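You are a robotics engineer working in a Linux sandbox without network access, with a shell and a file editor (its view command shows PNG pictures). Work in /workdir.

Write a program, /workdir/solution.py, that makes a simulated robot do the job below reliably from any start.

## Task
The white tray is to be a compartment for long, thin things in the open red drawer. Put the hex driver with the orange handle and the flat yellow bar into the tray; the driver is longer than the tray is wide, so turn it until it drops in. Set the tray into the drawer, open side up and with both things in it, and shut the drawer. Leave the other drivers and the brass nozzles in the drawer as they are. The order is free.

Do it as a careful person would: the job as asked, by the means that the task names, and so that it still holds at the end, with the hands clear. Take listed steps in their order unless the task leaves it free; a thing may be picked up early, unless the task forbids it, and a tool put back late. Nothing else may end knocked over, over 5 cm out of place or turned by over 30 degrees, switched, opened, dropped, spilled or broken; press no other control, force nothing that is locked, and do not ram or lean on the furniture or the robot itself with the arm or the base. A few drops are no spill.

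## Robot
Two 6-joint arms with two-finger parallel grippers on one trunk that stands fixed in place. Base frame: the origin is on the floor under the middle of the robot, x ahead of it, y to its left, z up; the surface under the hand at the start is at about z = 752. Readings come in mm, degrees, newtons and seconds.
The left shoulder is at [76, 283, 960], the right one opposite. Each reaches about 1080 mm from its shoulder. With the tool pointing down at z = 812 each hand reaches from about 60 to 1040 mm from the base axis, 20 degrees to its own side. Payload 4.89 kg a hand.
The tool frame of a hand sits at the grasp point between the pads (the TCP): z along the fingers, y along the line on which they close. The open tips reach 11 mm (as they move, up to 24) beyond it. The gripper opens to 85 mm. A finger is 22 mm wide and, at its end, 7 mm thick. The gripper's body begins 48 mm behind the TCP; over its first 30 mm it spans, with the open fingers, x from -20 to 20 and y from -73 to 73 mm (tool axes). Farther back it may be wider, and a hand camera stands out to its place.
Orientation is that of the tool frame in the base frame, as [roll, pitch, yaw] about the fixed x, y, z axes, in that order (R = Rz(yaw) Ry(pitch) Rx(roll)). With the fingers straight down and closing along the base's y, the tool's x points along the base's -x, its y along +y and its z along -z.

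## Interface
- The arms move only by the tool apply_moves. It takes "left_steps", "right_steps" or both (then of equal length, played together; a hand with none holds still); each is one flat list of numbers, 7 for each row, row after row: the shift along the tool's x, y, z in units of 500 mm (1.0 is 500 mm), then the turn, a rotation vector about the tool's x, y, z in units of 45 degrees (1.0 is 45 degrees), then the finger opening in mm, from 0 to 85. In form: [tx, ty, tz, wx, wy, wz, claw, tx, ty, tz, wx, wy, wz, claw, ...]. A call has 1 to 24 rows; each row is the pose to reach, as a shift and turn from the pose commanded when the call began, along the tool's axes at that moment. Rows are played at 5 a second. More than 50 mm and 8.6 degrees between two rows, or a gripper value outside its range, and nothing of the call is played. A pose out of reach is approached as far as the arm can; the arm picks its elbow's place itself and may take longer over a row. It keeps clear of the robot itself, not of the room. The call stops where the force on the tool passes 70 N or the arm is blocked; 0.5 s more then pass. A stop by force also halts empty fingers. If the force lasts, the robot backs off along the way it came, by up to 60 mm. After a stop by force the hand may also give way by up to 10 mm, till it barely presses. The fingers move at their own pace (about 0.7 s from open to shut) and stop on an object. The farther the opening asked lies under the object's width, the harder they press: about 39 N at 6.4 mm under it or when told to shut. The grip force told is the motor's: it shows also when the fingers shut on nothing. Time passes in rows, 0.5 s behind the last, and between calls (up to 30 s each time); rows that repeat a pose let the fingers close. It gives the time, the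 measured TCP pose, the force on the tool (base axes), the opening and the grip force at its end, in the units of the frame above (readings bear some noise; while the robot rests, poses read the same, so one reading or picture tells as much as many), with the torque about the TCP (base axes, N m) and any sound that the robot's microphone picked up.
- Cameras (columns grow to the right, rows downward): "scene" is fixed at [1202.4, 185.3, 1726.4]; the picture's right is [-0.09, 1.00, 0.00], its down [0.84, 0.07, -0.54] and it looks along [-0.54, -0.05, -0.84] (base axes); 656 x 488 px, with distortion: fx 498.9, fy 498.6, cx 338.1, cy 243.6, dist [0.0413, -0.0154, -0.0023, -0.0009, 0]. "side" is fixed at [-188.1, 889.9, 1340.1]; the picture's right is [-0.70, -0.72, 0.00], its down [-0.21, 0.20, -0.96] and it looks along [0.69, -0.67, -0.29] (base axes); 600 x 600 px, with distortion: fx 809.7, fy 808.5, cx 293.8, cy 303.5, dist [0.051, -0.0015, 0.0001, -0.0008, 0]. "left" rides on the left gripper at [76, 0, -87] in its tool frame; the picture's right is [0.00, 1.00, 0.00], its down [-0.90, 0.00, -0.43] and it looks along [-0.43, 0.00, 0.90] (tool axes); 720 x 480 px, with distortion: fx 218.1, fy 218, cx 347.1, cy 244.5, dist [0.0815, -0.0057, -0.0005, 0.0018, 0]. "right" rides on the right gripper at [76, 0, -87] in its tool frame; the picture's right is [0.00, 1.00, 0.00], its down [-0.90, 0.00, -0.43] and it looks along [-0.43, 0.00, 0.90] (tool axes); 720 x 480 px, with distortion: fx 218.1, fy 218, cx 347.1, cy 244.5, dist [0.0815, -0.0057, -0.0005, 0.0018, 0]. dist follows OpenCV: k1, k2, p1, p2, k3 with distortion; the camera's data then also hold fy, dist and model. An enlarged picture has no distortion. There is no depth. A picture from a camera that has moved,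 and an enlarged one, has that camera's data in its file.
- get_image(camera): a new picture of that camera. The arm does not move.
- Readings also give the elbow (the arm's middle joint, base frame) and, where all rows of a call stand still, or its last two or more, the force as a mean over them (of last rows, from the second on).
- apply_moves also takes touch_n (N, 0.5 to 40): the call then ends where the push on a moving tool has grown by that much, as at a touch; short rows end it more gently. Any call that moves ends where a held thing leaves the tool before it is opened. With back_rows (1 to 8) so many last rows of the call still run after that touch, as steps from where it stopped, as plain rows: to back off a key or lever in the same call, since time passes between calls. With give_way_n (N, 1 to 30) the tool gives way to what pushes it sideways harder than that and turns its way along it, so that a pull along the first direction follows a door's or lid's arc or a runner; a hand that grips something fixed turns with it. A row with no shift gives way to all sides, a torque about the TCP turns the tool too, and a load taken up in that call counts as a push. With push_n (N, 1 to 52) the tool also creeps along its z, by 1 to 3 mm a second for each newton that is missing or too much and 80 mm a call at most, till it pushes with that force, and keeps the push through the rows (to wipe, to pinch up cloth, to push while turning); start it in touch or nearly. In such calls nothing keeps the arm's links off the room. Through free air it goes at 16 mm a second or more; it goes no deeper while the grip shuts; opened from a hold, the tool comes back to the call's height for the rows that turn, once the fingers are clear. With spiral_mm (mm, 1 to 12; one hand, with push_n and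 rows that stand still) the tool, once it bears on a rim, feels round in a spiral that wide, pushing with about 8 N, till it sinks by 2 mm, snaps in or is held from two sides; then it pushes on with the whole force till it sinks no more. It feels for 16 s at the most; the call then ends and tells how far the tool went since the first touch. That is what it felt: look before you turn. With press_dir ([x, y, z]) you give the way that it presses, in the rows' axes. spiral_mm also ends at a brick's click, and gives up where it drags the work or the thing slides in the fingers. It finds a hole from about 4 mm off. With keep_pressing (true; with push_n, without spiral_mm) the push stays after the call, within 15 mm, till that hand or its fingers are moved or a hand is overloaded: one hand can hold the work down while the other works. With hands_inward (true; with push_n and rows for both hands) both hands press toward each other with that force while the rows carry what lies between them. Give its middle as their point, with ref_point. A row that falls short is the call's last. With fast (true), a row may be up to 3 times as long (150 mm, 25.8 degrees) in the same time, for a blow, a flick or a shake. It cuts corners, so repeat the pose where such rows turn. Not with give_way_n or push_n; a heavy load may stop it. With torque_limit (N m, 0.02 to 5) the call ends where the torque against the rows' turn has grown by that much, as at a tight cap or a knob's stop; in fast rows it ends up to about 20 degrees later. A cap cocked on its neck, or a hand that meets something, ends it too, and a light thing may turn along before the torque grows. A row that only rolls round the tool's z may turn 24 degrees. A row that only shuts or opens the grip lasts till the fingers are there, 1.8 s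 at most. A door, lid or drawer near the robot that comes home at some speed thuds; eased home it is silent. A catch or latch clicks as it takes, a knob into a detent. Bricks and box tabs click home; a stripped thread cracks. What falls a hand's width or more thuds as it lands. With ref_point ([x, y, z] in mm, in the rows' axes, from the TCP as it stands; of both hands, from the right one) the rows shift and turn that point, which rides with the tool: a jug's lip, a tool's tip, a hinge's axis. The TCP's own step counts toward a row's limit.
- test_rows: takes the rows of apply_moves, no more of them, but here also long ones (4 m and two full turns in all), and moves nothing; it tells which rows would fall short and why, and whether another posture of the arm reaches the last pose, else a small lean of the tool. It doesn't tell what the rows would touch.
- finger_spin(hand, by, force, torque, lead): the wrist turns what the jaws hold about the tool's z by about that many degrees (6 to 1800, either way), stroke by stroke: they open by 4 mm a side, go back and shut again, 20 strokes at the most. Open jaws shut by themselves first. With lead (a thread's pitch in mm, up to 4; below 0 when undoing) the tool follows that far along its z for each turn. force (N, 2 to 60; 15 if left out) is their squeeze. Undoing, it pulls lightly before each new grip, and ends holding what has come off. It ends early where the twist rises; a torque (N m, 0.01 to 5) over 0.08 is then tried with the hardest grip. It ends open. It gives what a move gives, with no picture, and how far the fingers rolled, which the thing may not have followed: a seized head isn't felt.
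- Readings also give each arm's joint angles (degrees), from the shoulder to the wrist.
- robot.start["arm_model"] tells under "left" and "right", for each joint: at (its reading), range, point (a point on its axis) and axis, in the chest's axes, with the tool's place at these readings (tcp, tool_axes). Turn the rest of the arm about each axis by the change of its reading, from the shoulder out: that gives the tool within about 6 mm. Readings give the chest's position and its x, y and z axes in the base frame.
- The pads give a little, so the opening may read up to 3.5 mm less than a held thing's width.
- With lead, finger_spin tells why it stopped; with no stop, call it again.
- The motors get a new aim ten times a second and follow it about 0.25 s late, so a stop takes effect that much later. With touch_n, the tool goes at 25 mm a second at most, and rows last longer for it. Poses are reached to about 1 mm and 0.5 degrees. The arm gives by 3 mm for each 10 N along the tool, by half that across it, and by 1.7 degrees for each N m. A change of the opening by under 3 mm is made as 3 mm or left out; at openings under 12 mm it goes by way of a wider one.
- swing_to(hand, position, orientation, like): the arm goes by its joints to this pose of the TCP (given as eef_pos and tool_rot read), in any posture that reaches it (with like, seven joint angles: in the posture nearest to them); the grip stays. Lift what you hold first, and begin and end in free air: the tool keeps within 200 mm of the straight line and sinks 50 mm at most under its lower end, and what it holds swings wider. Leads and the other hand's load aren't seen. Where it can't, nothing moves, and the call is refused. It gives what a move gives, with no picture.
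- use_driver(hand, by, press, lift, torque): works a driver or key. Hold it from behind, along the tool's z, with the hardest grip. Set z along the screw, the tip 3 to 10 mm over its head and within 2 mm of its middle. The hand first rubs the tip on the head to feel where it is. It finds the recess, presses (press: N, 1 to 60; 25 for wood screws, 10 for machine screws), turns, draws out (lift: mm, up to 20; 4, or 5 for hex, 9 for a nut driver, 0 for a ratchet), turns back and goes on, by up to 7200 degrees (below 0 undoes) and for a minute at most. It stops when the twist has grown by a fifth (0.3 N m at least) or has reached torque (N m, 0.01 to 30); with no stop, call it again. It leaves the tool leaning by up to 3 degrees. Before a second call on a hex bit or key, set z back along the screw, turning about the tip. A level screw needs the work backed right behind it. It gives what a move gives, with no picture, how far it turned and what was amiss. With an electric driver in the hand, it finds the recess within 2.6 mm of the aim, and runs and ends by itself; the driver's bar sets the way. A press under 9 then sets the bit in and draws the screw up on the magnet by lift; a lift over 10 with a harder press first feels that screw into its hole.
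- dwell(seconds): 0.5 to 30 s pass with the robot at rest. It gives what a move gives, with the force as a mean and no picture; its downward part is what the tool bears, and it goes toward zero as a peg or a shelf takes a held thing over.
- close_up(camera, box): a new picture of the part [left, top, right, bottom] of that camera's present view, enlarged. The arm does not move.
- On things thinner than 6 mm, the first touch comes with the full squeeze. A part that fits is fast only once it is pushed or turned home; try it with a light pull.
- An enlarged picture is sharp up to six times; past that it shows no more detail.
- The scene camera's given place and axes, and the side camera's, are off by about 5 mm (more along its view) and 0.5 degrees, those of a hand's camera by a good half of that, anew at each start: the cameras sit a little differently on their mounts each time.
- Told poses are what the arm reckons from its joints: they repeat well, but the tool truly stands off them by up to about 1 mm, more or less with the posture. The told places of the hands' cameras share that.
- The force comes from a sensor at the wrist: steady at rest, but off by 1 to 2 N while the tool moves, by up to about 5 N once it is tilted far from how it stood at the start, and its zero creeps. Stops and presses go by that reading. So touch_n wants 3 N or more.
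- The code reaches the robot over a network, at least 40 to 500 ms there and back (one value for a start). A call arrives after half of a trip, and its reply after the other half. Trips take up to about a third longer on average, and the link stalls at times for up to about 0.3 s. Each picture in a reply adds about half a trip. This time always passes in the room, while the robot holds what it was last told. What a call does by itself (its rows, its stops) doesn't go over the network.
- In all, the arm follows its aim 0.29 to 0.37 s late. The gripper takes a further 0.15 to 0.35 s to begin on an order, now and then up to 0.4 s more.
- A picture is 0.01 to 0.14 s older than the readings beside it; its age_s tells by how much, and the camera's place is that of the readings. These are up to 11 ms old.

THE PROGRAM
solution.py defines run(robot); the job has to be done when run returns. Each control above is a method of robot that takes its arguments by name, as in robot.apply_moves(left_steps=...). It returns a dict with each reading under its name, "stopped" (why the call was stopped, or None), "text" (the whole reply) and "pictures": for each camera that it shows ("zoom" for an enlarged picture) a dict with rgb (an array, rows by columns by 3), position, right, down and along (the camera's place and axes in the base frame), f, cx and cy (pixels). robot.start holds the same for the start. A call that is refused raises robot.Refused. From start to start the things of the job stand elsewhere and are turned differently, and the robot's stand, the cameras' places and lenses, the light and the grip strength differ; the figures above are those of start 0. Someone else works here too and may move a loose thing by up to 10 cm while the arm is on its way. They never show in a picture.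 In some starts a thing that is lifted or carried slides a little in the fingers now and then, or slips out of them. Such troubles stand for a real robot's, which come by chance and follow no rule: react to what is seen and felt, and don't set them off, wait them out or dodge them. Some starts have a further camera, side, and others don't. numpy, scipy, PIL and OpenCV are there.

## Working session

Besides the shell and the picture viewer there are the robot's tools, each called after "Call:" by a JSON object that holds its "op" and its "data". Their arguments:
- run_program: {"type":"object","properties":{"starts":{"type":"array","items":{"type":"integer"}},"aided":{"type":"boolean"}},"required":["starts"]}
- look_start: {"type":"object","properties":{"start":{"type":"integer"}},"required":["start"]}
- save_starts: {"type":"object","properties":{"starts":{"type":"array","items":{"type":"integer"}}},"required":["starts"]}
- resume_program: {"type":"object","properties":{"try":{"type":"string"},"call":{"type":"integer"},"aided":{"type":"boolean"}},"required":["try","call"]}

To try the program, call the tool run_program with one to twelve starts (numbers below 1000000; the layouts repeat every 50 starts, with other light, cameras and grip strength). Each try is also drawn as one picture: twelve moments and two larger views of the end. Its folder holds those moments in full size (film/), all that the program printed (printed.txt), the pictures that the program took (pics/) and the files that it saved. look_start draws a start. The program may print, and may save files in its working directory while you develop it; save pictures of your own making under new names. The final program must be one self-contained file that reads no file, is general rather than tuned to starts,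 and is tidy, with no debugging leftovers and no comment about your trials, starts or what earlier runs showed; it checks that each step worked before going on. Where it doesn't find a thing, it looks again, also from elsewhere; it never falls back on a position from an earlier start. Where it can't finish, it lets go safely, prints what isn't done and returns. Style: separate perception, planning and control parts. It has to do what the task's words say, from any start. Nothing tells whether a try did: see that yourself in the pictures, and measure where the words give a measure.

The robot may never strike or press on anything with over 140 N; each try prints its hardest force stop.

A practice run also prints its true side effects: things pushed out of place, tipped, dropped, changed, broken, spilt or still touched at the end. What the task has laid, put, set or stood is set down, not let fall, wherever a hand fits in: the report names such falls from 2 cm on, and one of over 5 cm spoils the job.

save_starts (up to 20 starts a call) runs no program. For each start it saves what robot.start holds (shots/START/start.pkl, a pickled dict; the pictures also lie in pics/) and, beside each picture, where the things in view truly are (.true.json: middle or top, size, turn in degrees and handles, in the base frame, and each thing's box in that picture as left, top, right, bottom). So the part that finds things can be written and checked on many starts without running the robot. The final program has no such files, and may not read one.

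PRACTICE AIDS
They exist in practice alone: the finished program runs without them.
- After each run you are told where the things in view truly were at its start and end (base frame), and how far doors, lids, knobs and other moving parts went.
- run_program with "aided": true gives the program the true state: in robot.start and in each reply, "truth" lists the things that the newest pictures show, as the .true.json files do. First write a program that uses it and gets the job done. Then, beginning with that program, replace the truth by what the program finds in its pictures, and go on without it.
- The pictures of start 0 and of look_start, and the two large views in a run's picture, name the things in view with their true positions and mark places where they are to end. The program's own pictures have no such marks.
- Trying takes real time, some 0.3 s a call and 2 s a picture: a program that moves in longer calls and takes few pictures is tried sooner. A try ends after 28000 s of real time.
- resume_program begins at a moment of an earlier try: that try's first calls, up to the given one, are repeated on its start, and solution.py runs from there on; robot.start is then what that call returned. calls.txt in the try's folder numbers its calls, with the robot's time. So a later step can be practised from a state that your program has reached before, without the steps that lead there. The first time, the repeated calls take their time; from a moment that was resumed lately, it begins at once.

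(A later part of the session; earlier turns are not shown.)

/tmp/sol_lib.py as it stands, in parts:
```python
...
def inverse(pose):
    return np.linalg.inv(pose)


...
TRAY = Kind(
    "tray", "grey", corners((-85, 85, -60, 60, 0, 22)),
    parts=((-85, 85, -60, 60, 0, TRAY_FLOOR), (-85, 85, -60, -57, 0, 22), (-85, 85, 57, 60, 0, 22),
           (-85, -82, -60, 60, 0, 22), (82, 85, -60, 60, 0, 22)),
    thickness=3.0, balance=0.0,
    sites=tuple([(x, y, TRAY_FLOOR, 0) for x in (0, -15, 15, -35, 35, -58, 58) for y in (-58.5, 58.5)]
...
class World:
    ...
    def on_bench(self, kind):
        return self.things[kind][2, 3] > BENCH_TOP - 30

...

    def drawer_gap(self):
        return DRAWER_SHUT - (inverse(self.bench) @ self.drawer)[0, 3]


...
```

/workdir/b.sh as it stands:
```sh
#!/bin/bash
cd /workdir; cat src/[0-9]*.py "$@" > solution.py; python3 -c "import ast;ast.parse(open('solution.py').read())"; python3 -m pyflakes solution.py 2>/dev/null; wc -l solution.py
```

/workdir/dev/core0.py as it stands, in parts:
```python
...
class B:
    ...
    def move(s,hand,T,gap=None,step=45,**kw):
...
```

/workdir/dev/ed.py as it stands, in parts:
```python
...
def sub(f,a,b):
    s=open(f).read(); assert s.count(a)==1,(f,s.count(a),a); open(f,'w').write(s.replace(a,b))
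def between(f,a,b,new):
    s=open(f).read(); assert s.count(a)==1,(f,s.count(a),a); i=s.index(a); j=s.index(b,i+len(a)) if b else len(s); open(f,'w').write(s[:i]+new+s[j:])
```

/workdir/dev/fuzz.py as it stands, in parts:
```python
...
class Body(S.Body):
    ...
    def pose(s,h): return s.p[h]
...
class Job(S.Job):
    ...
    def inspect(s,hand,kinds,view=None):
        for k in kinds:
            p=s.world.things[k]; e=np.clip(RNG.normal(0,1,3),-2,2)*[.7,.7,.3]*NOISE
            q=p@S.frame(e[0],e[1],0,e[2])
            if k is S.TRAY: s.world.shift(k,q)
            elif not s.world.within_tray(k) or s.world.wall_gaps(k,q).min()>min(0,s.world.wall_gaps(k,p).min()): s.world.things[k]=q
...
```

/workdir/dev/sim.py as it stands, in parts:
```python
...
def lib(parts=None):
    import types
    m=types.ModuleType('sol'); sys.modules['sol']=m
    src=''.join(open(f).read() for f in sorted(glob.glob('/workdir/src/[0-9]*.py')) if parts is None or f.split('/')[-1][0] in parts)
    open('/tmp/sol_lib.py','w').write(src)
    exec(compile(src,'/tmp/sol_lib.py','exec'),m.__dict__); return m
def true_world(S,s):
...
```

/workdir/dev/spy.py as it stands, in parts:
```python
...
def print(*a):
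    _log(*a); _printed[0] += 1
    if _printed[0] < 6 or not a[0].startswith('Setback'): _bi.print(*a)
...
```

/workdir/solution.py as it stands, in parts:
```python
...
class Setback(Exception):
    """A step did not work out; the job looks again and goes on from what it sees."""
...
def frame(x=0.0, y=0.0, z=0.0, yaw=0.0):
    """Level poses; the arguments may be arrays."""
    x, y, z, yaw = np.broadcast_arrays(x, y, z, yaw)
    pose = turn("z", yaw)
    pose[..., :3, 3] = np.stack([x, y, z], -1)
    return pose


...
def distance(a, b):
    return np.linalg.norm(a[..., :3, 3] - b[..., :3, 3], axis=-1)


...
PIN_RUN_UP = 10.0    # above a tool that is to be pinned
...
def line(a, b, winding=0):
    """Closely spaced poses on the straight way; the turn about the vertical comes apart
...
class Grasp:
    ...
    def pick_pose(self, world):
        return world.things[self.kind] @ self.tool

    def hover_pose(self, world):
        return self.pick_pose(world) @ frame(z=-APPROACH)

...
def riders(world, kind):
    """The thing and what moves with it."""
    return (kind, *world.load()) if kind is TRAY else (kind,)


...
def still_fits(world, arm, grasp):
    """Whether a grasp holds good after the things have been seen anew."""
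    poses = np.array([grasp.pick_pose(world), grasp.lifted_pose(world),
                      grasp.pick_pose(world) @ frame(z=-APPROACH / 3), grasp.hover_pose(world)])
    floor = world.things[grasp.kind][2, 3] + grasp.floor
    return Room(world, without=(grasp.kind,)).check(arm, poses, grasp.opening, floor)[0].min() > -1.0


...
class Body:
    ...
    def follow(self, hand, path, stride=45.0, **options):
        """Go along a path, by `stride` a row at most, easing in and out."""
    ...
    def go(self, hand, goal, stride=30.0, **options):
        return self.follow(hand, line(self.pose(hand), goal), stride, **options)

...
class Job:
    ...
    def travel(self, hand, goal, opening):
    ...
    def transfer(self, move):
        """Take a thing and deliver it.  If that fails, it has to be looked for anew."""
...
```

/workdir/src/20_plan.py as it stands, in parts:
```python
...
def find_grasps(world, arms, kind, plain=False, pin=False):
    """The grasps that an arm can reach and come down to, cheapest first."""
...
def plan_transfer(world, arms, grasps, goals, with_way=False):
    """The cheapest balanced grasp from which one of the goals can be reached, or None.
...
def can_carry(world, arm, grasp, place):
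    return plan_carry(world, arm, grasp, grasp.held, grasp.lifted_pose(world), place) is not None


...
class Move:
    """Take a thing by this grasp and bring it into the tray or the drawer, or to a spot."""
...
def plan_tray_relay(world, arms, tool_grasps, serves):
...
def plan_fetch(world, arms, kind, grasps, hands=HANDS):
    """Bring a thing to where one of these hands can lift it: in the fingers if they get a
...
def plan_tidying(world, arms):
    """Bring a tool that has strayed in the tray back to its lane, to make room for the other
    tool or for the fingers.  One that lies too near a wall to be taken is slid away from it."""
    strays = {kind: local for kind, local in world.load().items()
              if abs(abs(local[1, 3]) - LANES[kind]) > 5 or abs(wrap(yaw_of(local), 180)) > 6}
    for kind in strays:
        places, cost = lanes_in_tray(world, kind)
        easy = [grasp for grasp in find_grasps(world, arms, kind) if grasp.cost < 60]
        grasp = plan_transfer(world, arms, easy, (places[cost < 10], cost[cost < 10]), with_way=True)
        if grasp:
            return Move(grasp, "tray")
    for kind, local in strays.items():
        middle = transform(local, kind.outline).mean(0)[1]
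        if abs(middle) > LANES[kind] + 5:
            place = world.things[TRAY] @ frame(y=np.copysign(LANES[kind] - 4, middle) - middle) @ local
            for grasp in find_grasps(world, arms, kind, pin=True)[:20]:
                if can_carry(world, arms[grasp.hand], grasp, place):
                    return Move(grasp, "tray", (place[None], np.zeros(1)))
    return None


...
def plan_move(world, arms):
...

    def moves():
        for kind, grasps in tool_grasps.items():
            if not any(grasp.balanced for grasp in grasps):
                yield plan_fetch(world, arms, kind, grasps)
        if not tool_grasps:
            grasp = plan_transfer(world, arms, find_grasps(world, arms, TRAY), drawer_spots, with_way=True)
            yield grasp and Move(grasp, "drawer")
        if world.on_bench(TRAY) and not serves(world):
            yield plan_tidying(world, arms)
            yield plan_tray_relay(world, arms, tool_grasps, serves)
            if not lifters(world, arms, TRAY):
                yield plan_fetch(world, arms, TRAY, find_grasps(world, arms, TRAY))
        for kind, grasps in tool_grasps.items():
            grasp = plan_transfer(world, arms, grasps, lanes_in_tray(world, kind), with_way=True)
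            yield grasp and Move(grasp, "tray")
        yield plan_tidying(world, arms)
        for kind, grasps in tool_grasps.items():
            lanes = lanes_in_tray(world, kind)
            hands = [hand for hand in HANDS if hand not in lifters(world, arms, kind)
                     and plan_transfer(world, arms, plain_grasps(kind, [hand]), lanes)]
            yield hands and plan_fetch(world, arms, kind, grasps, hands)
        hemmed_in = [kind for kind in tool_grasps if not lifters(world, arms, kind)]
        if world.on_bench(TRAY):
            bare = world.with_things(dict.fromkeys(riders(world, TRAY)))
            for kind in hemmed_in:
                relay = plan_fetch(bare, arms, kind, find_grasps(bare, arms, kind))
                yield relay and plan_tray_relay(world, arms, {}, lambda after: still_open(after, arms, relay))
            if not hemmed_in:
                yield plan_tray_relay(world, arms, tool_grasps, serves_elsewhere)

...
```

```bash
cd /workdir; cat dev/tile.py; ls runs/03*/; cat runs/030_start3812/log.txt | cut -c1-220 | head -90
```

```text
import sys
from PIL import Image, ImageDraw
out=sys.argv[1]; cols=int(sys.argv[2]); w=int(sys.argv[3]); fs=sys.argv[4:]
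ims=[Image.open(f).convert('RGB') for f in fs]
ims=[i.resize((w,int(i.height*w/i.width)),Image.LANCZOS) for i in ims]
h=max(i.height for i in ims); rows=(len(ims)+cols-1)//cols
W=Image.new('RGB',(w*cols,h*rows))
for k,i in enumerate(ims):
    ImageDraw.Draw(i).text((3,3),fs[k].split('/')[-1],fill=(255,0,255))
    W.paste(i,(w*(k%cols),h*(k//cols)))
W.save(out)
runs/030_start3812/:
calls.txt
d005_001_search_tray.pkl
d005_002_search_driver.pkl
d006_003_settle_driver.pkl
d006_004_search_bar.pkl
d009_005_search_tray.pkl
d010_006_settle_tray.pkl
d010_007_search_driver.pkl
d010_008_search_bar.pkl
d011_009_settle_bar.pkl
d016_010_settle_tray.pkl
d026_011_settle_tray.pkl
d029_012_settle_driver.pkl
d034_013_hand_driver.pkl
d036_014_hand_driver.pkl
d036_015_settle_tray.pkl
d041_016_settle_tray.pkl
d041_017_settle_driver.pkl
d044_018_settle_bar.pkl
d049_019_hand_bar.pkl
d051_020_hand_bar.pkl
d051_021_settle_tray.pkl
d056_022_settle_tray.pkl
d056_023_settle_bar.pkl
d058_024_settle_tray.pkl
d058_025_settle_driver.pkl
d058_026_settle_bar.pkl
d063_027_hand_tray.pkl
d065_028_hand_tray.pkl
d070_029_settle_tray.pkl
d070_030_settle_driver.pkl
d070_031_settle_bar.pkl
film
film.png
log.txt
pics
printed.txt
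solution.py
w011.pkl
w026.pkl
w041.pkl
w056.pkl

runs/031_start3812/:
calls.txt
film
film.png
log.txt
printed.txt
solution.py

runs/032_start3812/:
calls.txt
d005_001_search_tray.pkl
d006_002_settle_tray.pkl
d006_003_search_driver.pkl
d007_004_settle_driver.pkl
d007_005_search_bar.pkl
d008_006_settle_bar.pkl
d012_007_search_tray.pkl
d013_008_settle_tray.pkl
d013_009_search_driver.pkl
d014_010_settle_driver.pkl
d014_011_search_bar.pkl
d015_012_settle_bar.pkl
d018_013_settle_tray.pkl
d018_014_settle_driver.pkl
d018_015_settle_bar.pkl
d023_016_hand_tray.pkl
d025_017_hand_tray.pkl
d030_018_settle_tray.pkl
d030_019_settle_driver.pkl
d030_020_settle_bar.pkl
film
film.png
log.txt
pics
printed.txt
solution.py
w015.pkl
   #0 shift [-1.7  2.4  5. ]
   #0 shift None
   #0 drawer (array([426.5,  19.8]), -0.11)
   #0 bench [730.5  19.3]
   #3 shift [-3.8 -4.   3. ]
   #3 drawer (array([425.9,  18.4]), 0.04)
   #3 drawer (array([426.3,  19.3]), -0.05)
   #3 bench [727.3  19. ]
   contents [(78, 117, -78, 77, 10), (269, 112, -76, 77, 10), (171, -30, 89, 4, 4), (172, -83, 89, 5, 5), (172, -122, 89, 6, 5), (169, -175, 89, 6, 6), (171, -212, 89, 7, 6)]
   #5 shift [-3.9 -4.5  2.6]
   #5 search tray none
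   #5 search driver [850.2 193.4 910. ] yaw -63.7 tilt 0.0  ERR [0.2 1.2 0. ] yaw 0.3 tt 0 sc 0.99 sh 1.00
   #6 settle driver [849.8 192.5 910. ] yaw -63.8 tilt 0.0  ERR [0.8 0.5 0. ] yaw 0.2 tt 0 sc 0.98 sh 1.00
   #6 search bar none
   #9 shift [-3.7 -3.9  2.4]
   #9 search tray [1011.1   68.2  911. ] yaw 75.3 tilt 0.0  ERR [-2.7 -0.8  0. ] yaw 0.3 tt 0 sc 1.00 sh 1.00
   #10 settle tray [1010.5   69.3  911. ] yaw 75.1 tilt 0.0  ERR [-1.8  0.1  0. ] yaw 0.1 tt 0 sc 1.00 sh 1.00
   #10 search driver [847.4 189.1 910. ] yaw -64.3 tilt 0.0  ERR [ 2.9 -3.1  0. ] yaw -0.3 tt 0 sc 0.94 sh 1.00
   #10 search bar [ 803.4 -223.5  905. ] yaw 84.7 tilt 0.0  ERR [-1.4 -0.5  0. ] yaw -0.3 tt 0 sc 0.99 sh 1.00
   #11 settle bar [ 803.1 -223.2  905. ] yaw 84.7 tilt 0.0  ERR [-1.1 -0.2  0. ] yaw -0.3 tt 0 sc 1.00 sh 1.00
   clutter [(484, 550, 26, 26), (364, 498, 67, 38), (473, 448, 25, 25), (433, 355, 20, 16), (363, 295, 22, 16), (510, 269, 45, 17), (466, 103, 33, 14)]
MOVE #11 t23.4 right tray -> bench tilt 55 skew 0 cant 0 at [ 7. 58.] open 21 bal 0 cost 30
   #16 settle tray [1011.4   70.2  911. ] yaw 74.7 tilt 0.0  ERR [-0.7 -0.6  0. ] yaw -0.3 tt 0 sc 1.00 sh 0.81
   #23 t56.6 right [767.3, -32.9, 926.4] F [2.9, -0.7, -0.9] gap 2.9 ['stopped in row 2 (right hand): TOUCH']
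   #23 lower True [-0.2  0.1 -1. ]
   #26 settle tray [827.2 -36.7 911. ] yaw 74.7 tilt 0.0  ERR [-0.6 -0.4  0. ] yaw -0.3 tt 0 sc 1.00 sh 0.82
MOVE #26 t59.9 left driver -> tray tilt 0 skew 0 cant 0 at [-24.   0.] open 37 bal 1 cost 0
   #29 settle driver [848.3 192.8 910. ] yaw -63.9 tilt 0.0  ERR [-0.2 -0.7  0. ] yaw 0.1 tt 0 sc 0.88 sh 1.00
   #34 in hand driver [847.4 192.6 945.1] yaw -64.1 tilt 1.0  ERR [-0.8 -0.2 -0.9] yaw -0.1 tt 1 moved [-0.3 -0.5 -0.6]
   #36 in hand driver [810.1 -33.8 943.3] yaw -104.7 tilt 1.8  ERR [ 1.1 -0.6  2.2] yaw 0.3 tt 2 moved [ 2.6  0.3 -4.2]
   #36 settle tray [826.6 -36.1 911. ] yaw 75.0 tilt 0.0  ERR [-0.2  0.4  0. ] yaw 0.0 tt 0 sc 1.00 sh 0.69
   #38 t86.9 left [813.9, -7.5, 936.9] F [-0.1, -0.4, -0.5] gap 19.1 ['stopped in row 3 (left hand): TOUCH']
   #38 lower True [-0.1 -0.3  2.2]
   #41 settle tray [826.6 -36.2 911. ] yaw 75.0 tilt 0.0  ERR [-0.3  0.3  0. ] yaw 0.0 tt 0 sc 1.00 sh 0.82
   #41 settle driver [807.3 -30.3 913. ] yaw -105.1 tilt 0.0  ERR [ 0.4 -0.6  0. ] yaw -0.1 tt 0 sc 0.96 sh 1.00
MOVE #41 t90.5 right bar -> tray tilt 0 skew 0 cant 0 at [0. 0.] open 34 bal 1 cost 0
   #44 settle bar [ 803.3 -221.8  905. ] yaw 84.2 tilt 0.0  ERR [ 0.2 -0.2  0. ] yaw -0.8 tt 0 sc 0.93 sh 1.00
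   #49 in hand bar [ 804.  -221.5  939.9] yaw 84.0 tilt 0.3  ERR [ 0.5  0.1 -1.1] yaw 0.0 tt 0 moved [ 0.  -0.6 -1. ]
   #51 in hand bar [846.6 -55.8 943.7] yaw 75.2 tilt 0.5  ERR [ 0.4 -0.5 -1.3] yaw -0.8 tt 0 moved [0.2 0.1 0.2]
   #51 settle tray [828.1 -35.9 911. ] yaw 74.6 tilt 0.0  ERR [ 0.4 -1.1  0. ] yaw -0.4 tt 0 sc 1.00 sh 0.67
   #53 t117.5 right [848.8, -56.3, 928.7] F [0.3, -0.1, 1.0] gap 15.9 ['stopped in row 3 (right hand): TOUCH']
   #53 lower True [ 0.7 -0.4 -0.8]
   #56 settle tray [827.8 -35.7 911. ] yaw 74.6 tilt 0.0  ERR [ 0.5 -0.7  0. ] yaw -0.4 tt 0 sc 1.00 sh 0.71
   #56 settle bar [848.2 -56.2 908. ] yaw 74.4 tilt 0.0  ERR [ 1.1 -0.9  0. ] yaw -0.6 tt 0 sc 0.95 sh 1.00
MOVE #56 t121.1 right tray -> drawer tilt 0 skew 0 cant 0 at [ 0. 58.] open 21 bal 1 cost 14
   #58 settle tray [827.3 -36.3 911. ] yaw 74.6 tilt 0.0  ERR [-0.2 -0.4  0. ] yaw -0.4 tt 0 sc 0.99 sh 0.84
   #58 settle driver [808.4 -29.5 913. ] yaw -105.4 tilt 0.0  ERR [-0.6  0.2  0. ] yaw -0.4 tt 0 sc 0.95 sh 0.51
   #58 settle bar [847.2 -57.7 908. ] yaw 74.3 tilt 0.0  ERR [-0.6 -0.4  0. ] yaw -0.7 tt 0 sc 0.95 sh 1.00
   #63 in hand tray [827.4 -36.9 947.2] yaw 74.5 tilt 0.4  ERR [-0.8 -0.6  0.2] yaw -0.5 tt 0 moved [-1.  -0.3 -0.2]
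   #65 in hand tray [604.4 113.1 796. ] yaw 101.7 tilt 0.5  ERR [-1.  -0.2 -0. ] yaw -0.3 tt 0 moved [ 0.  -0.5 -1.3]
   #67 t144.3 right [546.0, 102.9, 781.2] F [0.3, 0.3, 0.0] gap 2.9 ['stopped in row 3 (right hand): TOUCH']
   #67 lower True [ 0.8  0.5 -1. ]
   #70 settle tray [603.2 114.6 763. ] yaw 102.1 tilt 0.0  ERR [-0.7 -1.1  0. ] yaw -0.9 tt 0 sc 0.98 sh 0.83
   #70 settle driver [582.8 111.7 765. ] yaw -77.9 tilt 0.0  ERR [-0.5  1.   0. ] yaw 0.1 tt 0 sc 0.96 sh 0.62
   #70 settle bar [630.9 104.6 760. ] yaw 101.7 tilt 0.0  ERR [-1.5 -0.6  0. ] yaw -0.3 tt 0 sc 0.88 sh 1.00
   #79 t187.9 left [708.7, 18.3, 864.5] F [-1.9, 0.2, -0.4] gap 0.0 ['stopped in row 5 (left hand): TOUCH']
Done: both things lie in the tray, the tray is in the drawer, and the drawer is shut.
calls 81 time 194.6 cpu 24
```

```bash
cd /workdir; grep -H "held thing left" runs/*/log.txt | grep '#' | cut -c1-150; grep -l "held thing left" runs/*/printed.txt | wc -l; grep -H "slipped" runs/*/printed.txt | cut -c1-150
```

```text
runs/010_start0/log.txt:   #49 t102.2 left [629.0, 144.9, 964.7] F [0.2, -0.3, -0.5] gap 0.0 ['stopped in row 7 (left hand): the held thing left the t
runs/010_start3/log.txt:   #33 t76.5 right [690.5, -291.9, 964.8] F [-0.5, 0.2, -1.1] gap 0.0 ['stopped in row 4 (right hand): the held thing left the
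runs/010_start3/log.txt:   #61 t128.0 right [853.7, -2.3, 966.2] F [0.4, 0.2, -0.5] gap 0.0 ['stopped in row 1 (right hand): the held thing left the t
runs/010_start8/log.txt:   #27 t53.2 left [797.4, 99.9, 965.5] F [-1.1, -0.1, -0.5] gap 0.0 ['stopped in row 6 (left hand): the held thing left the to
runs/011_start11/log.txt:   #134 t234.3 left [716.6, 53.4, 964.8] F [-0.4, 0.1, 0.3] gap 0.0 ['stopped in row 4 (left hand): the held thing left the t
runs/011_start14/log.txt:   #49 t114.5 left [609.0, 52.4, 963.5] F [0.2, 0.4, -0.3] gap 0.0 ['stopped in row 8 (left hand): the held thing left the to
runs/011_start16/log.txt:   #34 t68.5 left [732.8, 272.4, 963.3] F [0.0, 0.4, -0.9] gap 0.0 ['stopped in row 4 (left hand): the held thing left the to
runs/012_start26/log.txt:   #27 t51.9 left [694.5, 255.4, 963.4] F [0.1, 0.3, 0.0] gap 0.0 ['stopped in row 6 (left hand): the held thing left the too
runs/013_start26/log.txt:   #62 t114.8 right [750.0, -48.8, 964.9] F [0.2, -1.0, 0.9] gap 0.0 ['stopped in row 7 (right hand): the held thing left the
runs/016_start173/log.txt:   #37 t92.1 left [795.9, -33.0, 962.1] F [0.0, -0.1, -0.9] gap 0.0 ['stopped in row 4 (left hand): the held thing left the 
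runs/016_start79/log.txt:   #36 t91.0 left [878.1, 72.9, 966.8] F [-0.5, 0.0, -0.2] gap 0.0 ['stopped in row 11 (left hand): the held thing left the t
runs/016_start79/log.txt:   #61 t138.1 left [881.1, 161.5, 964.7] F [-0.7, 0.2, -1.1] gap 0.0 ['stopped in row 4 (left hand): the held thing left the 
runs/016_start79/log.txt:   #78 t168.4 left [882.9, 160.1, 965.0] F [-0.2, 0.2, -1.0] gap 0.0 ['stopped in row 4 (left hand): the held thing left the 
runs/017_start51/log.txt:   #31 t73.3 left [813.0, 300.0, 992.3] F [0.1, 0.5, 0.1] gap 0.0 ['stopped in row 7 (left hand): the held thing left the too
runs/017_start51/log.txt:   #75 t165.3 left [756.0, 144.2, 965.6] F [0.5, 0.2, -0.4] gap 0.0 ['stopped in row 6 (left hand): the held thing left the t
runs/018_start104/log.txt:   #84 t162.8 left [769.1, 102.3, 964.4] F [0.1, 0.2, -0.9] gap 0.0 ['stopped in row 5 (left hand): the held thing left the 
runs/018_start118/log.txt:   #31 t79.5 left [812.5, 187.7, 963.6] F [0.7, 1.4, -0.1] gap 0.0 ['stopped in row 12 (left hand): the held thing left the 
runs/018_start63/log.txt:   #22 t50.5 left [892.5, 242.9, 965.4] F [0.3, 0.1, -1.0] gap 0.0 ['stopped in row 7 (left hand): the held thing left the to
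runs/018_start63/log.txt:   #35 t73.6 left [884.6, 80.2, 965.7] F [-0.1, 0.0, -1.1] gap 0.0 ['stopped in row 10 (left hand): the held thing left the t
runs/019_start302/log.txt:   #54 t113.2 right [635.7, -10.5, 964.0] F [-0.9, 0.0, -0.3] gap 0.0 ['stopped in row 7 (right hand): the held thing left t
runs/019_start410/log.txt:   #53 t109.1 left [860.4, 20.2, 967.6] F [-0.4, -0.2, -0.1] gap 0.0 ['stopped in row 7 (left hand): the held thing left the
runs/019_start410/log.txt:   #82 t160.8 left [600.9, 56.9, 964.0] F [-0.4, -0.3, -0.1] gap 0.0 ['stopped in row 7 (left hand): the held thing left the
runs/019_start410/log.txt:   #138 t273.6 left [830.8, 161.6, 964.9] F [-0.1, -1.0, -0.3] gap 0.0 ['stopped in row 4 (left hand): the held thing left t
runs/019_start620/log.txt:   #61 t139.2 left [848.1, 87.5, 964.2] F [-0.5, -0.4, -0.3] gap 0.0 ['stopped in row 4 (left hand): the held thing left the
runs/019_start620/log.txt:   #80 t179.1 left [644.9, 92.2, 965.1] F [-0.5, -0.1, -0.2] gap 0.0 ['stopped in row 8 (left hand): the held thing left the
runs/019_start676/log.txt:   #74 t149.3 right [479.3, 118.0, 963.4] F [0.1, -0.4, -0.4] gap 0.0 ['stopped in row 8 (right hand): the held thing left t
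runs/020_start355/log.txt:   #84 t183.2 right [723.0, -1.8, 966.1] F [-0.1, 0.6, -0.4] gap 0.0 ['stopped in row 10 (right hand): the held thing left t
runs/021_start753/log.txt:   #50 t99.5 right [688.3, -289.4, 964.9] F [0.4, 0.2, -1.8] gap 0.0 ['stopped in row 4 (right hand): the held thing left th
runs/022_start812/log.txt:   #63 t133.3 right [816.8, -156.6, 964.1] F [0.8, 0.1, 0.7] gap 0.0 ['stopped in row 7 (right hand): the held thing left th
runs/022_start878/log.txt:   #33 t89.2 left [795.4, 29.9, 966.9] F [2.2, -0.3, 0.2] gap 0.0 ['stopped in row 10 (left hand): the held thing left the t
runs/022_start878/log.txt:   #45 t120.2 right [780.4, 76.1, 963.5] F [1.0, 0.6, -0.3] gap 0.0 ['stopped in row 4 (right hand): the held thing left the
runs/027_start93/log.txt:   #36 t71.7 left [919.6, 523.9, 1002.8] F [-0.7, -0.6, -1.1] gap 0.0 ['stopped in row 4 (left hand): the held thing left the
37
runs/023_start32/printed.txt:Setback: the bar has slipped out of the fingers.
runs/023_start39/printed.txt:Setback: the tray has slipped out of the fingers.
```

```bash
cd /workdir/dev; export PYTHONPATH=.:$PYTHONPATH; cat ed.py; cat > e48.py <<'EOF'
from ed import *
sub(H, '''    def drawer_gap(self):''', '''    def tray_teeters(self):
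        """Whether the tray juts so far over the bench's edge that a touch inside it could tip it."""
        return self.on_bench(TRAY) and (inverse(self.bench) @ self.things[TRAY])[0, 3] < 50

    def drawer_gap(self):''')
sub(L, '''    def moves():
        for kind, grasps in tool_grasps.items():
            if not any(grasp.balanced for grasp in grasps):
                yield plan_fetch(world, arms, kind, grasps)
        if not tool_grasps:
            grasp = plan_transfer(world, arms, find_grasps(world, arms, TRAY), drawer_spots, with_way=True)
            yield grasp and Move(grasp, "drawer")
''', '''    def moves():
        if not tool_grasps:
            grasp = plan_transfer(world, arms, find_grasps(world, arms, TRAY), drawer_spots, with_way=True)
            yield grasp and Move(grasp, "drawer")
        if world.tray_teeters():
            yield plan_tray_relay(world, arms, {}, lambda after: not after.tray_teeters())
        for kind, grasps in tool_grasps.items():
            if not any(grasp.balanced for grasp in grasps):
                yield plan_fetch(world, arms, kind, grasps)
''')
sub(L, '''            for grasp in find_grasps(world, arms, kind, pin=True)[:20]:
                if can_carry(world, arms[grasp.hand], grasp, place):
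''', '''            for grasp in find_grasps(world, arms, kind, pin=True)[:20]:
                if can_carry(world, arms[grasp.hand], grasp, place):
''')
EOF
python e48.py; cd ..; ./b.sh dev/spy.py; cd dev; python - <<'EOF'
from sim import *
S=lib()
import numpy as np
xs=[(S.inverse(w.bench)@w.things[S.TRAY])[0,3] for w in (true_world(S,i) for i in range(50))]
print(np.sort(np.round(xs)))
EOF
```

```text
H,P,L,C,J=['/workdir/src/'+f for f in ('00_head.py','10_see.py','20_plan.py','30_control.py','40_job.py')]
def sub(f,a,b):
    s=open(f).read(); assert s.count(a)==1,(f,s.count(a),a); open(f,'w').write(s.replace(a,b))
def between(f,a,b,new):
    s=open(f).read(); assert s.count(a)==1,(f,s.count(a),a); i=s.index(a); j=s.index(b,i+len(a)) if b else len(s); open(f,'w').write(s[:i]+new+s[j:])
2120 solution.py
[ 72.  83.  93.  96. 101. 104. 118. 122. 130. 132. 139. 141. 142. 166.
 174. 177. 183. 186. 195. 197. 202. 212. 218. 225. 232. 236. 237. 241.
 251. 254. 259. 261. 275. 279. 280. 281. 282. 285. 287. 288. 297. 299.
 304. 306. 312. 312. 319. 325. 341. 361.]
```

Call:
{"op": "resume_program", "data": {"try": "029_start3812", "call": 102, "aided": true}}

```text
start 3812: the program ran to its end; ended at 393 s after 66 calls; force stops 0; side effects: sort tray was dropped, not set down; picture: runs/033_start3812/film.png
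truly, at the start (base frame, mm): hex driver middle [849.0, 193.0, 910.0], turned -64.0 degrees; white sorting tray top [1011.0, 71.0, 903.0], turned 75.0 degrees; test bar middle [803.0, -222.0, 905.0], turned -95.0 degrees; sorting tray middle [1011.0, 71.0, 911.0], turned 75.0 degrees; inside of the third island drawer top [644.0, 17.0, 752.0], turned -90.0 degrees; third island drawer middle [586.0, 17.0, 784.0], slid to 300.0 (shut 0.0, open 312.0); hex driver middle [506.0, 137.0, 762.0], turned -78.0 degrees; hex driver middle [697.0, 132.0, 762.0], turned -77.0 degrees; brass nozzle middle [598.0, -193.0, 762.0], turned -77.0 degrees; brass nozzle middle [597.0, -157.0, 762.0], turned -104.0 degrees; brass nozzle middle [598.0, -10.0, 762.0], turned -97.0 degrees
truly, at the end (base frame, mm): hex driver middle [1002.0, 22.0, 770.0], turned -103.0 degrees; test bar middle [1015.0, -2.0, 764.0], turned -104.0 degrees; sorting tray middle [1035.0, 23.0, 769.0], turned 87.0 degrees; third island drawer middle [886.0, 17.0, 784.0], slid to -0.0 (shut 0.0, open 312.0)
truly, parts that move: third island drawer slides from 0 (shut) to 312 (open) mm: 300 at the start, -0 to 300 on the way, -0 at the end; third pull-out board slides from 0 (shut) to 300 (open) mm: 0 at the start, 0 to 0 on the way, 0 at the end; white printer model dial turns from 0 (shut) to 60 (open) degrees: -0 at the start, -0 to -0 on the way, -0 at the end; white printer gantry slides from -100 (shut) to 10 (open) mm: -0 at the start, -0 to -0 on the way, -0 at the end; white printer print head slides from -90 (shut) to 90 (open) mm: 0 at the start, 0 to 0 on the way, 0 at the end; second island drawer slides from 0 (shut) to 312 (open) mm: 0 at the start, 0 to 0 on the way, 0 at the end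; white printer bed carriage slides from -50 (shut) to 30 (open) mm: -0 at the start, -0 to -0 on the way, -0 at the end; fourth island drawer slides from 0 (shut) to 312 (open) mm: 0 at the start, 0 to 0 on the way, 0 at the end
Setback: the driver cannot be taken as planned.
Done: both things lie in the tray, the tray is in the drawer, and the drawer is shut.
calls 62 time 392.6 cpu 29
```

```bash
cd /workdir; cat runs/033_start3812/log.txt | cut -c1-220; ls runs/033_start3812/pics
```

```text
resumed ['stopped', 'text', 'time_s', 'left_eef_pos', 'left_tool_rot', 'left_contact_force', 'left_ft_torque', 'left_finger_gap', 'left_gripper_force', 'left_joint angles', 'left_elbow', 'right_eef_pos', 'right_tool_rot'
   #0 shift None
   #0 drawer (array([428. ,  16.2]), -0.03)
   #0 bench [729.  16.]
   #2 shift [-4.1 -3.9  2.8]
   #2 drawer (array([426. ,  18.8]), 0.06)
   #2 drawer (array([426.7,  17.8]), 0.03)
   #2 bench [727.7  17.9]
   contents [(78, 118, -78, 77, 10), (255, 172, 103, 77, 10), (170, -29, -179, 5, 4), (291, 30, 77, 77, 10), (172, -82, 90, 5, 5), (171, -120, 90, 6, 5), (169, -174, 90, 6, 6), (170, -211, 90, 6, 5)]
   #4 shift [-3.5 -4.2  2.5]
   #4 search tray none
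   #4 search driver none
   #4 search bar none
   #7 shift None
   #7 search tray none
   #7 search driver none
   #7 search bar none
   #8 search tray [1139.9  505.6  911. ] yaw -0.0 tilt 0.0  ERR [404.9 482.7 142. ] yaw -87.0 tt 4 sc 0.94 sh 0.36
   #10 shift [-3.5 -4.2  3.1]
   #10 search tray none
   #11 shift None
   #11 search tray none
   #12 shift [-3.5 -3.8  3.1]
   #12 search tray [1021.4  516.6  919.1] yaw -0.0 tilt 0.4  ERR [287.3 493.8 147.5] yaw -87.0 tt 4 sc 0.84 sh 0.54
   #15 shift [-3.1 -4.2  2.3]
   #15 search tray none
   #16 search tray none
   #19 shift [-3.5 -4.5  2.4]
   #19 search tray none
   #22 shift None
   #22 search tray none
   #24 shift [-3.7 -3.8  3.6]
   #24 search tray none
   #26 shift [-3.1 -3.9  3.2]
   #26 search tray none
   #29 shift [-2.1  3.3  4.9]
   #29 search tray none
   #31 shift [-2.1  2.9  4.8]
   #31 search tray none
   #35 shift None
   #35 search tray [734.9  21.5 763. ] yaw 86.4 tilt 0.0  ERR [-1.5 -0.  -6. ] yaw -0.6 tt 4 sc 0.93 sh 0.82
   #37 shift [-4.2 -3.3  3. ]
   #37 search tray none
   #38 settle tray [734.6  22.5 763. ] yaw 87.1 tilt 0.0  ERR [-0.5  0.4 -6. ] yaw 0.1 tt 4 sc 0.70 sh 0.68
   #39 search driver none
   #40 shift None
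   #40 search driver [701.    6.5 782.1] yaw -103.9 tilt 2.1  ERR [15.2  3.2 12.1] yaw -0.9 tt 89 sc 0.92 sh 1.00
   #42 shift [-3.6 -3.9  3.1]
   #42 search driver [702.4  21.7 765. ] yaw -101.6 tilt 0.0  ERR [ 0.2  0.4 -5. ] yaw 1.4 tt 89 sc 0.99 sh 1.00
   #43 settle driver [702.   19.4 780.1] yaw -102.2 tilt 2.4  ERR [ 2.8  0.2 10.1] yaw 0.8 tt 89 sc 0.96 sh 1.00
   #44 search bar none
   #45 shift None
   #45 search bar [730.4  10.9 760. ] yaw 73.5 tilt 0.0  ERR [ 16.7 -11.1  -4. ] yaw -2.5 tt 4 sc 0.98 sh 0.68
   #47 shift [-3.8 -3.8  2.9]
   #47 search bar [715.4  -1.9 760. ] yaw 76.6 tilt 0.0  ERR [ 0.2 -0.4 -4. ] yaw 0.6 tt 4 sc 1.00 sh 0.77
   #48 settle bar [715.8  -2.3 760. ] yaw 76.2 tilt 0.0  ERR [-0.1 -0.8 -4. ] yaw 0.2 tt 4 sc 1.00 sh 0.86
   clutter [(484, 549, 26, 26), (364, 498, 67, 38), (474, 448, 26, 25), (432, 355, 21, 16), (363, 294, 22, 16), (510, 270, 44, 18), (466, 103, 31, 14)]
MOVE #48 t333.3 right driver -> bench tilt 45 skew 24 cant 0 at [-8.  3.] open 62 bal 0 cost 80
   #51 settle driver [703.5  22.6 765. ] yaw -103.1 tilt 0.0  ERR [-0.9  1.3 -5. ] yaw -0.1 tt 89 sc 0.85 sh 1.00
Setback: the driver cannot be taken as planned.
   #60 t386.1 left [708.7, 18.1, 864.7] F [-2.3, 0.2, -1.0] gap 0.0 ['stopped in row 5 (left hand): TOUCH']
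Done: both things lie in the tray, the tray is in the drawer, and the drawer is shut.
calls 62 time 392.6 cpu 29
131_left.json
131_left.png
132_scene.json
132_scene.png
133_right.json
133_right.png
134_left.json
134_left.png
135_side.json
135_side.png
137_left.json
137_left.png
140_left.json
140_left.png
143_left.json
143_left.png
144_scene.json
144_scene.png
146_left.json
146_left.png
147_right.json
147_right.png
148_left.json
148_left.png
152_left.json
152_left.png
153_side.json
153_side.png
157_left.json
157_left.png
160_left.json
160_left.png
162_left.json
162_left.png
165_left.json
165_left.png
168_right.json
168_right.png
171_right.json
171_right.png
175_left.json
175_left.png
178_left.json
178_left.png
179_zoom.json
179_zoom.png
180_scene.json
180_scene.png
181_right.json
181_right.png
183_left.json
183_left.png
184_zoom.json
184_zoom.png
185_scene.json
185_scene.png
186_right.json
186_right.png
188_left.json
188_left.png
189_zoom.json
189_zoom.png
193_zoom.json
193_zoom.png
```

View /workdir/runs/033_start3812/film.png

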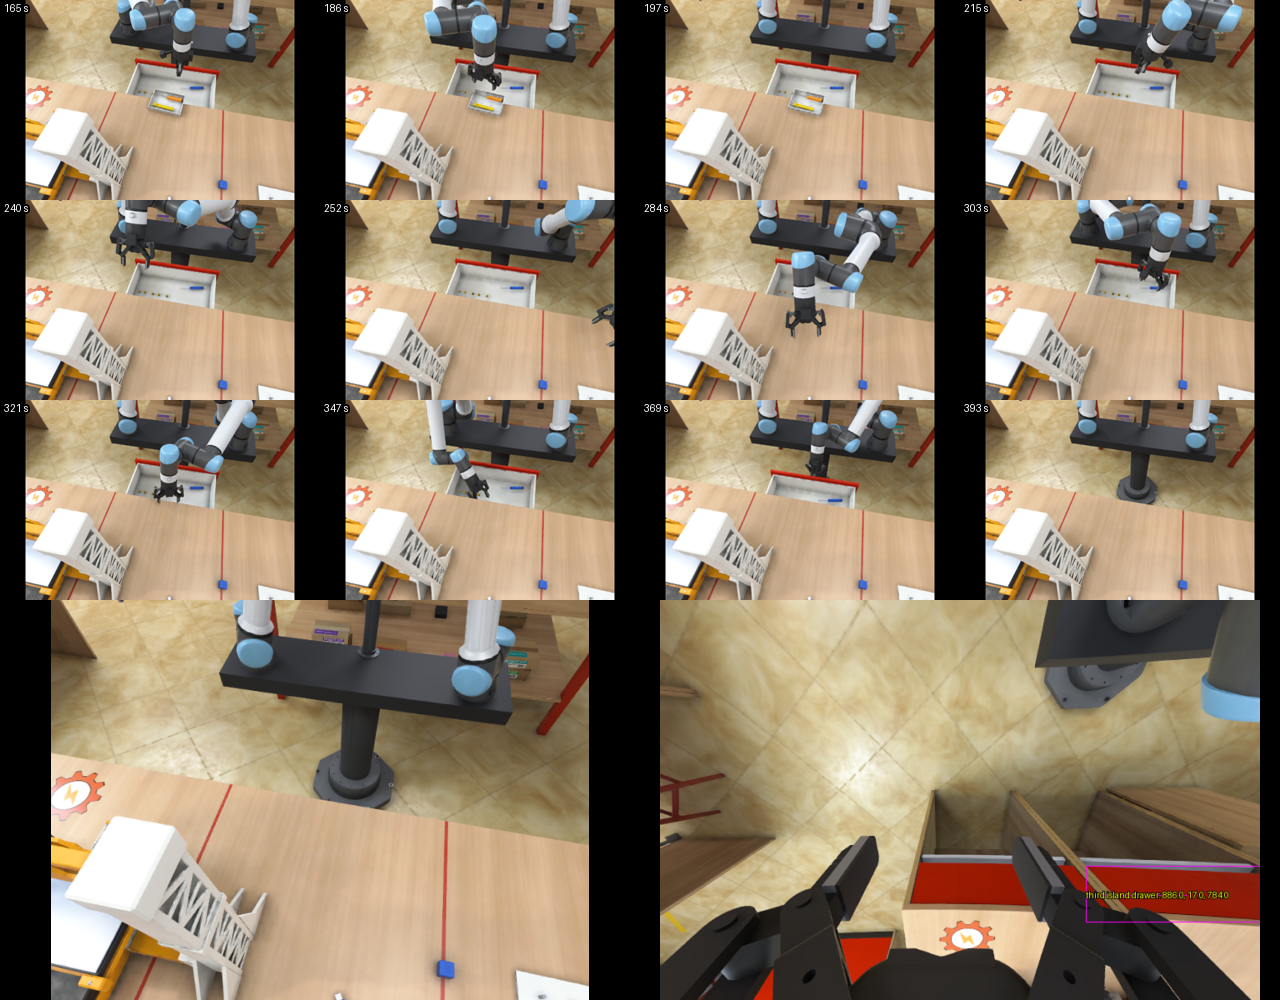

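```bash
cd /workdir/dev; export PYTHONPATH=.:$PYTHONPATH; cat > e49.py <<'EOF'
from ed import *
between(J, '''        for _ in range(4):
            try:
                self.travel(hand, grasp.hover_pose''', '''    def transfer(self, move):''', '''        for _ in range(4):
            pick = grasp.pick_pose(self.world)
            try:
                self.travel(hand, grasp.hover_pose(self.world), grasp.opening)
            except Setback:
                self.world.misses.append(pick)
                raise
            self.inspect(hand, handled)
            if riders(self.world, kind) != handled or not still_fits(self.world, self.arms[hand], grasp):
                raise Setback(f"the {kind.name} cannot be taken as planned")
            if distance(self.body.pose(hand), grasp.hover_pose(self.world)) < 15:
                return
        self.world.misses += [pick, grasp.pick_pose(self.world)]
        raise Setback(f"the {kind.name} does not stay put")

''')
between(J, '''        hand, contact = grasp.hand, grasp.pick_pose(self.world)
''', '''        body.go(hand, frame(z=PIN_RUN_UP) @ body.pose(hand), 12.0)''', '''        hand, contact, things = grasp.hand, grasp.pick_pose(self.world), self.world.things
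        body.go(hand, frame(z=PIN_RUN_UP) @ contact, touch_n=6)
        body.go(hand, frame(z=-5) @ contact, 2.0, touch_n=3)
        pinned = distance(body.pose(hand), contact) < 3.5
        pressing = frame(z=-1.5) @ body.pose(hand)
        slide = line(pressing, frame(*(move.spots[0][0] - things[grasp.kind])[:3, 3]) @ pressing)
        if not pinned or body.follow(hand, slide, 5.0, touch_n=20):
            self.world.misses.append(contact)
        things[grasp.kind] = frame(*(body.pose(hand) - pressing)[:2, 3]) @ things[grasp.kind]
''')
EOF
python e49.py; cd ..; ./b.sh; sed -n '/def draw_out/,/def release/p' solution.py; grep -l "draw from" runs/*/log.txt; cd dev; (python fuzz.py 10100:10120 > /tmp/f1.txt &  python fuzz.py 10120:10140 > /tmp/f2.txt; wait); cat /tmp/f1.txt /tmp/f2.txt
```

```text
2019 solution.py
    def draw_out(self, move):
        """Pin a tool under the shut finger tips and slide it to its spot."""
        grasp, body = move.grasp, self.body
        hand, contact, things = grasp.hand, grasp.pick_pose(self.world), self.world.things
        body.go(hand, frame(z=PIN_RUN_UP) @ contact, touch_n=6)
        body.go(hand, frame(z=-5) @ contact, 2.0, touch_n=3)
        pinned = distance(body.pose(hand), contact) < 3.5
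        pressing = frame(z=-1.5) @ body.pose(hand)
        slide = line(pressing, frame(*(move.spots[0][0] - things[grasp.kind])[:3, 3]) @ pressing)
        if not pinned or body.follow(hand, slide, 5.0, touch_n=20):
            self.world.misses.append(contact)
        things[grasp.kind] = frame(*(body.pose(hand) - pressing)[:2, 3]) @ things[grasp.kind]
        body.go(hand, frame(z=PIN_RUN_UP) @ body.pose(hand), 12.0)
        body.go(hand, body.pose(hand) @ frame(z=-APPROACH), 15.0)

    def release(self, hand, opening):
runs/012_start6/log.txt
runs/012_start9/log.txt
runs/013_start26/log.txt
runs/013_start9/log.txt
runs/016_start159/log.txt
runs/019_start676/log.txt
runs/020_start107/log.txt
runs/020_start355/log.txt
runs/020_start464/log.txt
runs/021_start806/log.txt
runs/022_start803/log.txt
ok 20 of 20 cpu 4.7 moves [ 0 13  5  2]
ok 20 of 20 cpu 5.1 moves [ 0 13  1  4  2]
```

```bash
cd /workdir/dev; export PYTHONPATH=.:$PYTHONPATH; python - <<'EOF'
from ed import *
sub(J, "body.follow(hand, slide, 5.0, touch_n=20)", "body.follow(hand, slide, 10.0, touch_n=20)")
EOF
cd ..; ./b.sh dev/spy.py; grep -h -B1 -A4 "draw from" runs/020_start107/log.txt runs/021_start806/log.txt runs/022_start803/log.txt runs/013_start9/log.txt runs/020_start355/log.txt | cut -c1-200
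```

```text
2121 solution.py
   #56 settle driver [798.2 262.8 913. ] yaw 13.4 tilt 0.0  ERR [-0.6  1.   0. ] yaw -0.6 tt 0 sc 0.96 sh 0.96
   draw from [798.2 262.8 903. ] to [808.8 234.1 903. ] contact [779.6 256.3 949.3]
   #58 t125.4 left [780.2, 256.5, 949.0] F [-0.8, 0.6, 0.8] gap 0.0 ['stopped in row 9 (left hand): TOUCH']
   #62 settle tray [806.6 221.4 911. ] yaw 13.6 tilt 0.0  ERR [-1.3  0.7  0. ] yaw -0.4 tt 0 sc 1.00 sh 0.81
   #62 settle driver none
   #63 search driver none
--
   #67 settle driver [801.4 255.1 913. ] yaw 13.8 tilt 0.0  ERR [-0.6  0.3  0. ] yaw -0.2 tt 46 sc 0.96 sh 1.00
   draw from [801.4 255.1 903. ] to [805.9 234.7 903. ] contact [785.  251.1 949.3]
   #69 t145.6 left [785.3, 251.2, 948.6] F [0.0, -0.4, 1.0] gap 0.0 ['stopped in row 9 (left hand): TOUCH']
   #73 settle tray [807.9 221.  911. ] yaw 13.6 tilt 0.0  ERR [-0.1 -0.   0. ] yaw -0.4 tt 0 sc 1.00 sh 0.86
   #73 settle driver [805.3 234.7 913. ] yaw 13.8 tilt 0.0  ERR [-0.8 -0.1  0. ] yaw -0.2 tt 46 sc 0.96 sh 1.00
MOVE #73 t150.2 left tray -> drawer tilt 0 skew 0 cant 0 at [ 0. 58.] open 21 bal 1 cost 4
--
   #14 settle bar [ 884.6 -173.2  905. ] yaw 28.4 tilt 0.0  ERR [-0.9 -0.9  0. ] yaw 0.4 tt 0 sc 1.00 sh 0.99
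   draw from [ 884.6 -173.2  900. ] to [ 806.3 -162.8  900. ] contact [ 892.9 -159.1  934.9]
   #16 t35.6 left [893.1, -158.9, 934.8] F [-0.2, 0.8, -0.6] gap 0.0 ['stopped in row 9 (left hand): TOUCH']
   #20 settle bar [ 836.8 -168.   905. ] yaw 28.7 tilt 0.0  ERR [-1.5 -0.3  0. ] yaw 0.7 tt 0 sc 1.00 sh 1.00
MOVE #20 t41.0 left driver -> tray tilt 0 skew 0 cant 0 at [-24.   0.] open 37 bal 1 cost 0
   #22 settle driver [718.8 182.5 910. ] yaw -2.1 tilt 0.0  ERR [-0.2 -0.5  0. ] yaw -0.1 tt 0 sc 0.98 sh 1.00
--
   #32 settle driver [884.4 -18.1 913. ] yaw 54.6 tilt 0.0  ERR [0.9 0.2 0. ] yaw -0.4 tt 0 sc 0.96 sh 0.90
   draw from [884.4 -18.1 903. ] to [896.2 -26.6 903. ] contact [874.3 -35.5 949.3]
   #34 t78.6 left [874.8, -35.8, 948.8] F [-0.2, -1.2, 0.3] gap 0.0 ['stopped in row 8 (left hand): TOUCH']
   #38 settle tray [908.  -33.7 911. ] yaw 55.2 tilt 0.0  ERR [0.3 0.1 0. ] yaw 0.2 tt 0 sc 1.00 sh 0.74
   #38 settle driver [888.7 -21.7 913. ] yaw 55.7 tilt 0.0  ERR [0.  0.4 0. ] yaw 0.7 tt 46 sc 1.00 sh 0.79
MOVE #38 t82.6 right driver -> tray tilt 12 skew 0 cant 0 at [-22.   0.] open 37 bal 1 cost 23
--
   #16 settle bar [1045.4 -110.1  905. ] yaw 174.5 tilt 0.0  ERR [-0.3 -1.   0. ] yaw 0.5 tt 0 sc 1.00 sh 0.92
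   draw from [1045.4 -110.1  900. ] to [ 855.  -115.6  900. ] contact [ 989.7 -101.1  932.6]
   #18 t54.2 right [989.7, -101.7, 932.4] F [-2.6, -2.5, 2.0] gap 0.0 ['stopped in row 9 (right hand): TOUCH']
   #22 settle bar none
   #23 search bar [ 976.3 -112.3  905. ] yaw 174.9 tilt 0.0  ERR [-3.2 -2.   0. ] yaw -0.1 tt 0 sc 0.92 sh 1.00
MOVE #23 t62.5 right bar -> bench tilt 12 skew 0 cant 0 at [41.  0.] open 34 bal 0 cost 45
--
   #69 settle driver [848.   -9.7 913. ] yaw -120.5 tilt 0.0  ERR [0.6 0.4 0. ] yaw -0.5 tt 0 sc 1.00 sh 0.70
   draw from [848.   -9.7 903. ] to [825.    6.7 903. ] contact [858.2   8.7 949.3]
   #71 t158.5 right [858.6, 9.1, 949.2] F [-0.6, 0.1, 1.1] gap 0.0 ['stopped in row 9 (right hand): TOUCH']
   #75 settle tray [816.1  15.3 911. ] yaw 59.3 tilt 0.0  ERR [-0.5 -0.4  0. ] yaw 0.3 tt 0 sc 1.00 sh 0.66
   #75 settle driver [825.7   5.4 913. ] yaw -120.5 tilt 0.0  ERR [0.6 0.  0. ] yaw -0.5 tt 0 sc 1.00 sh 0.75
MOVE #75 t162.9 right tray -> drawer tilt 12 skew 0 cant 0 at [  2. -58.] open 21 bal 1 cost 9
```

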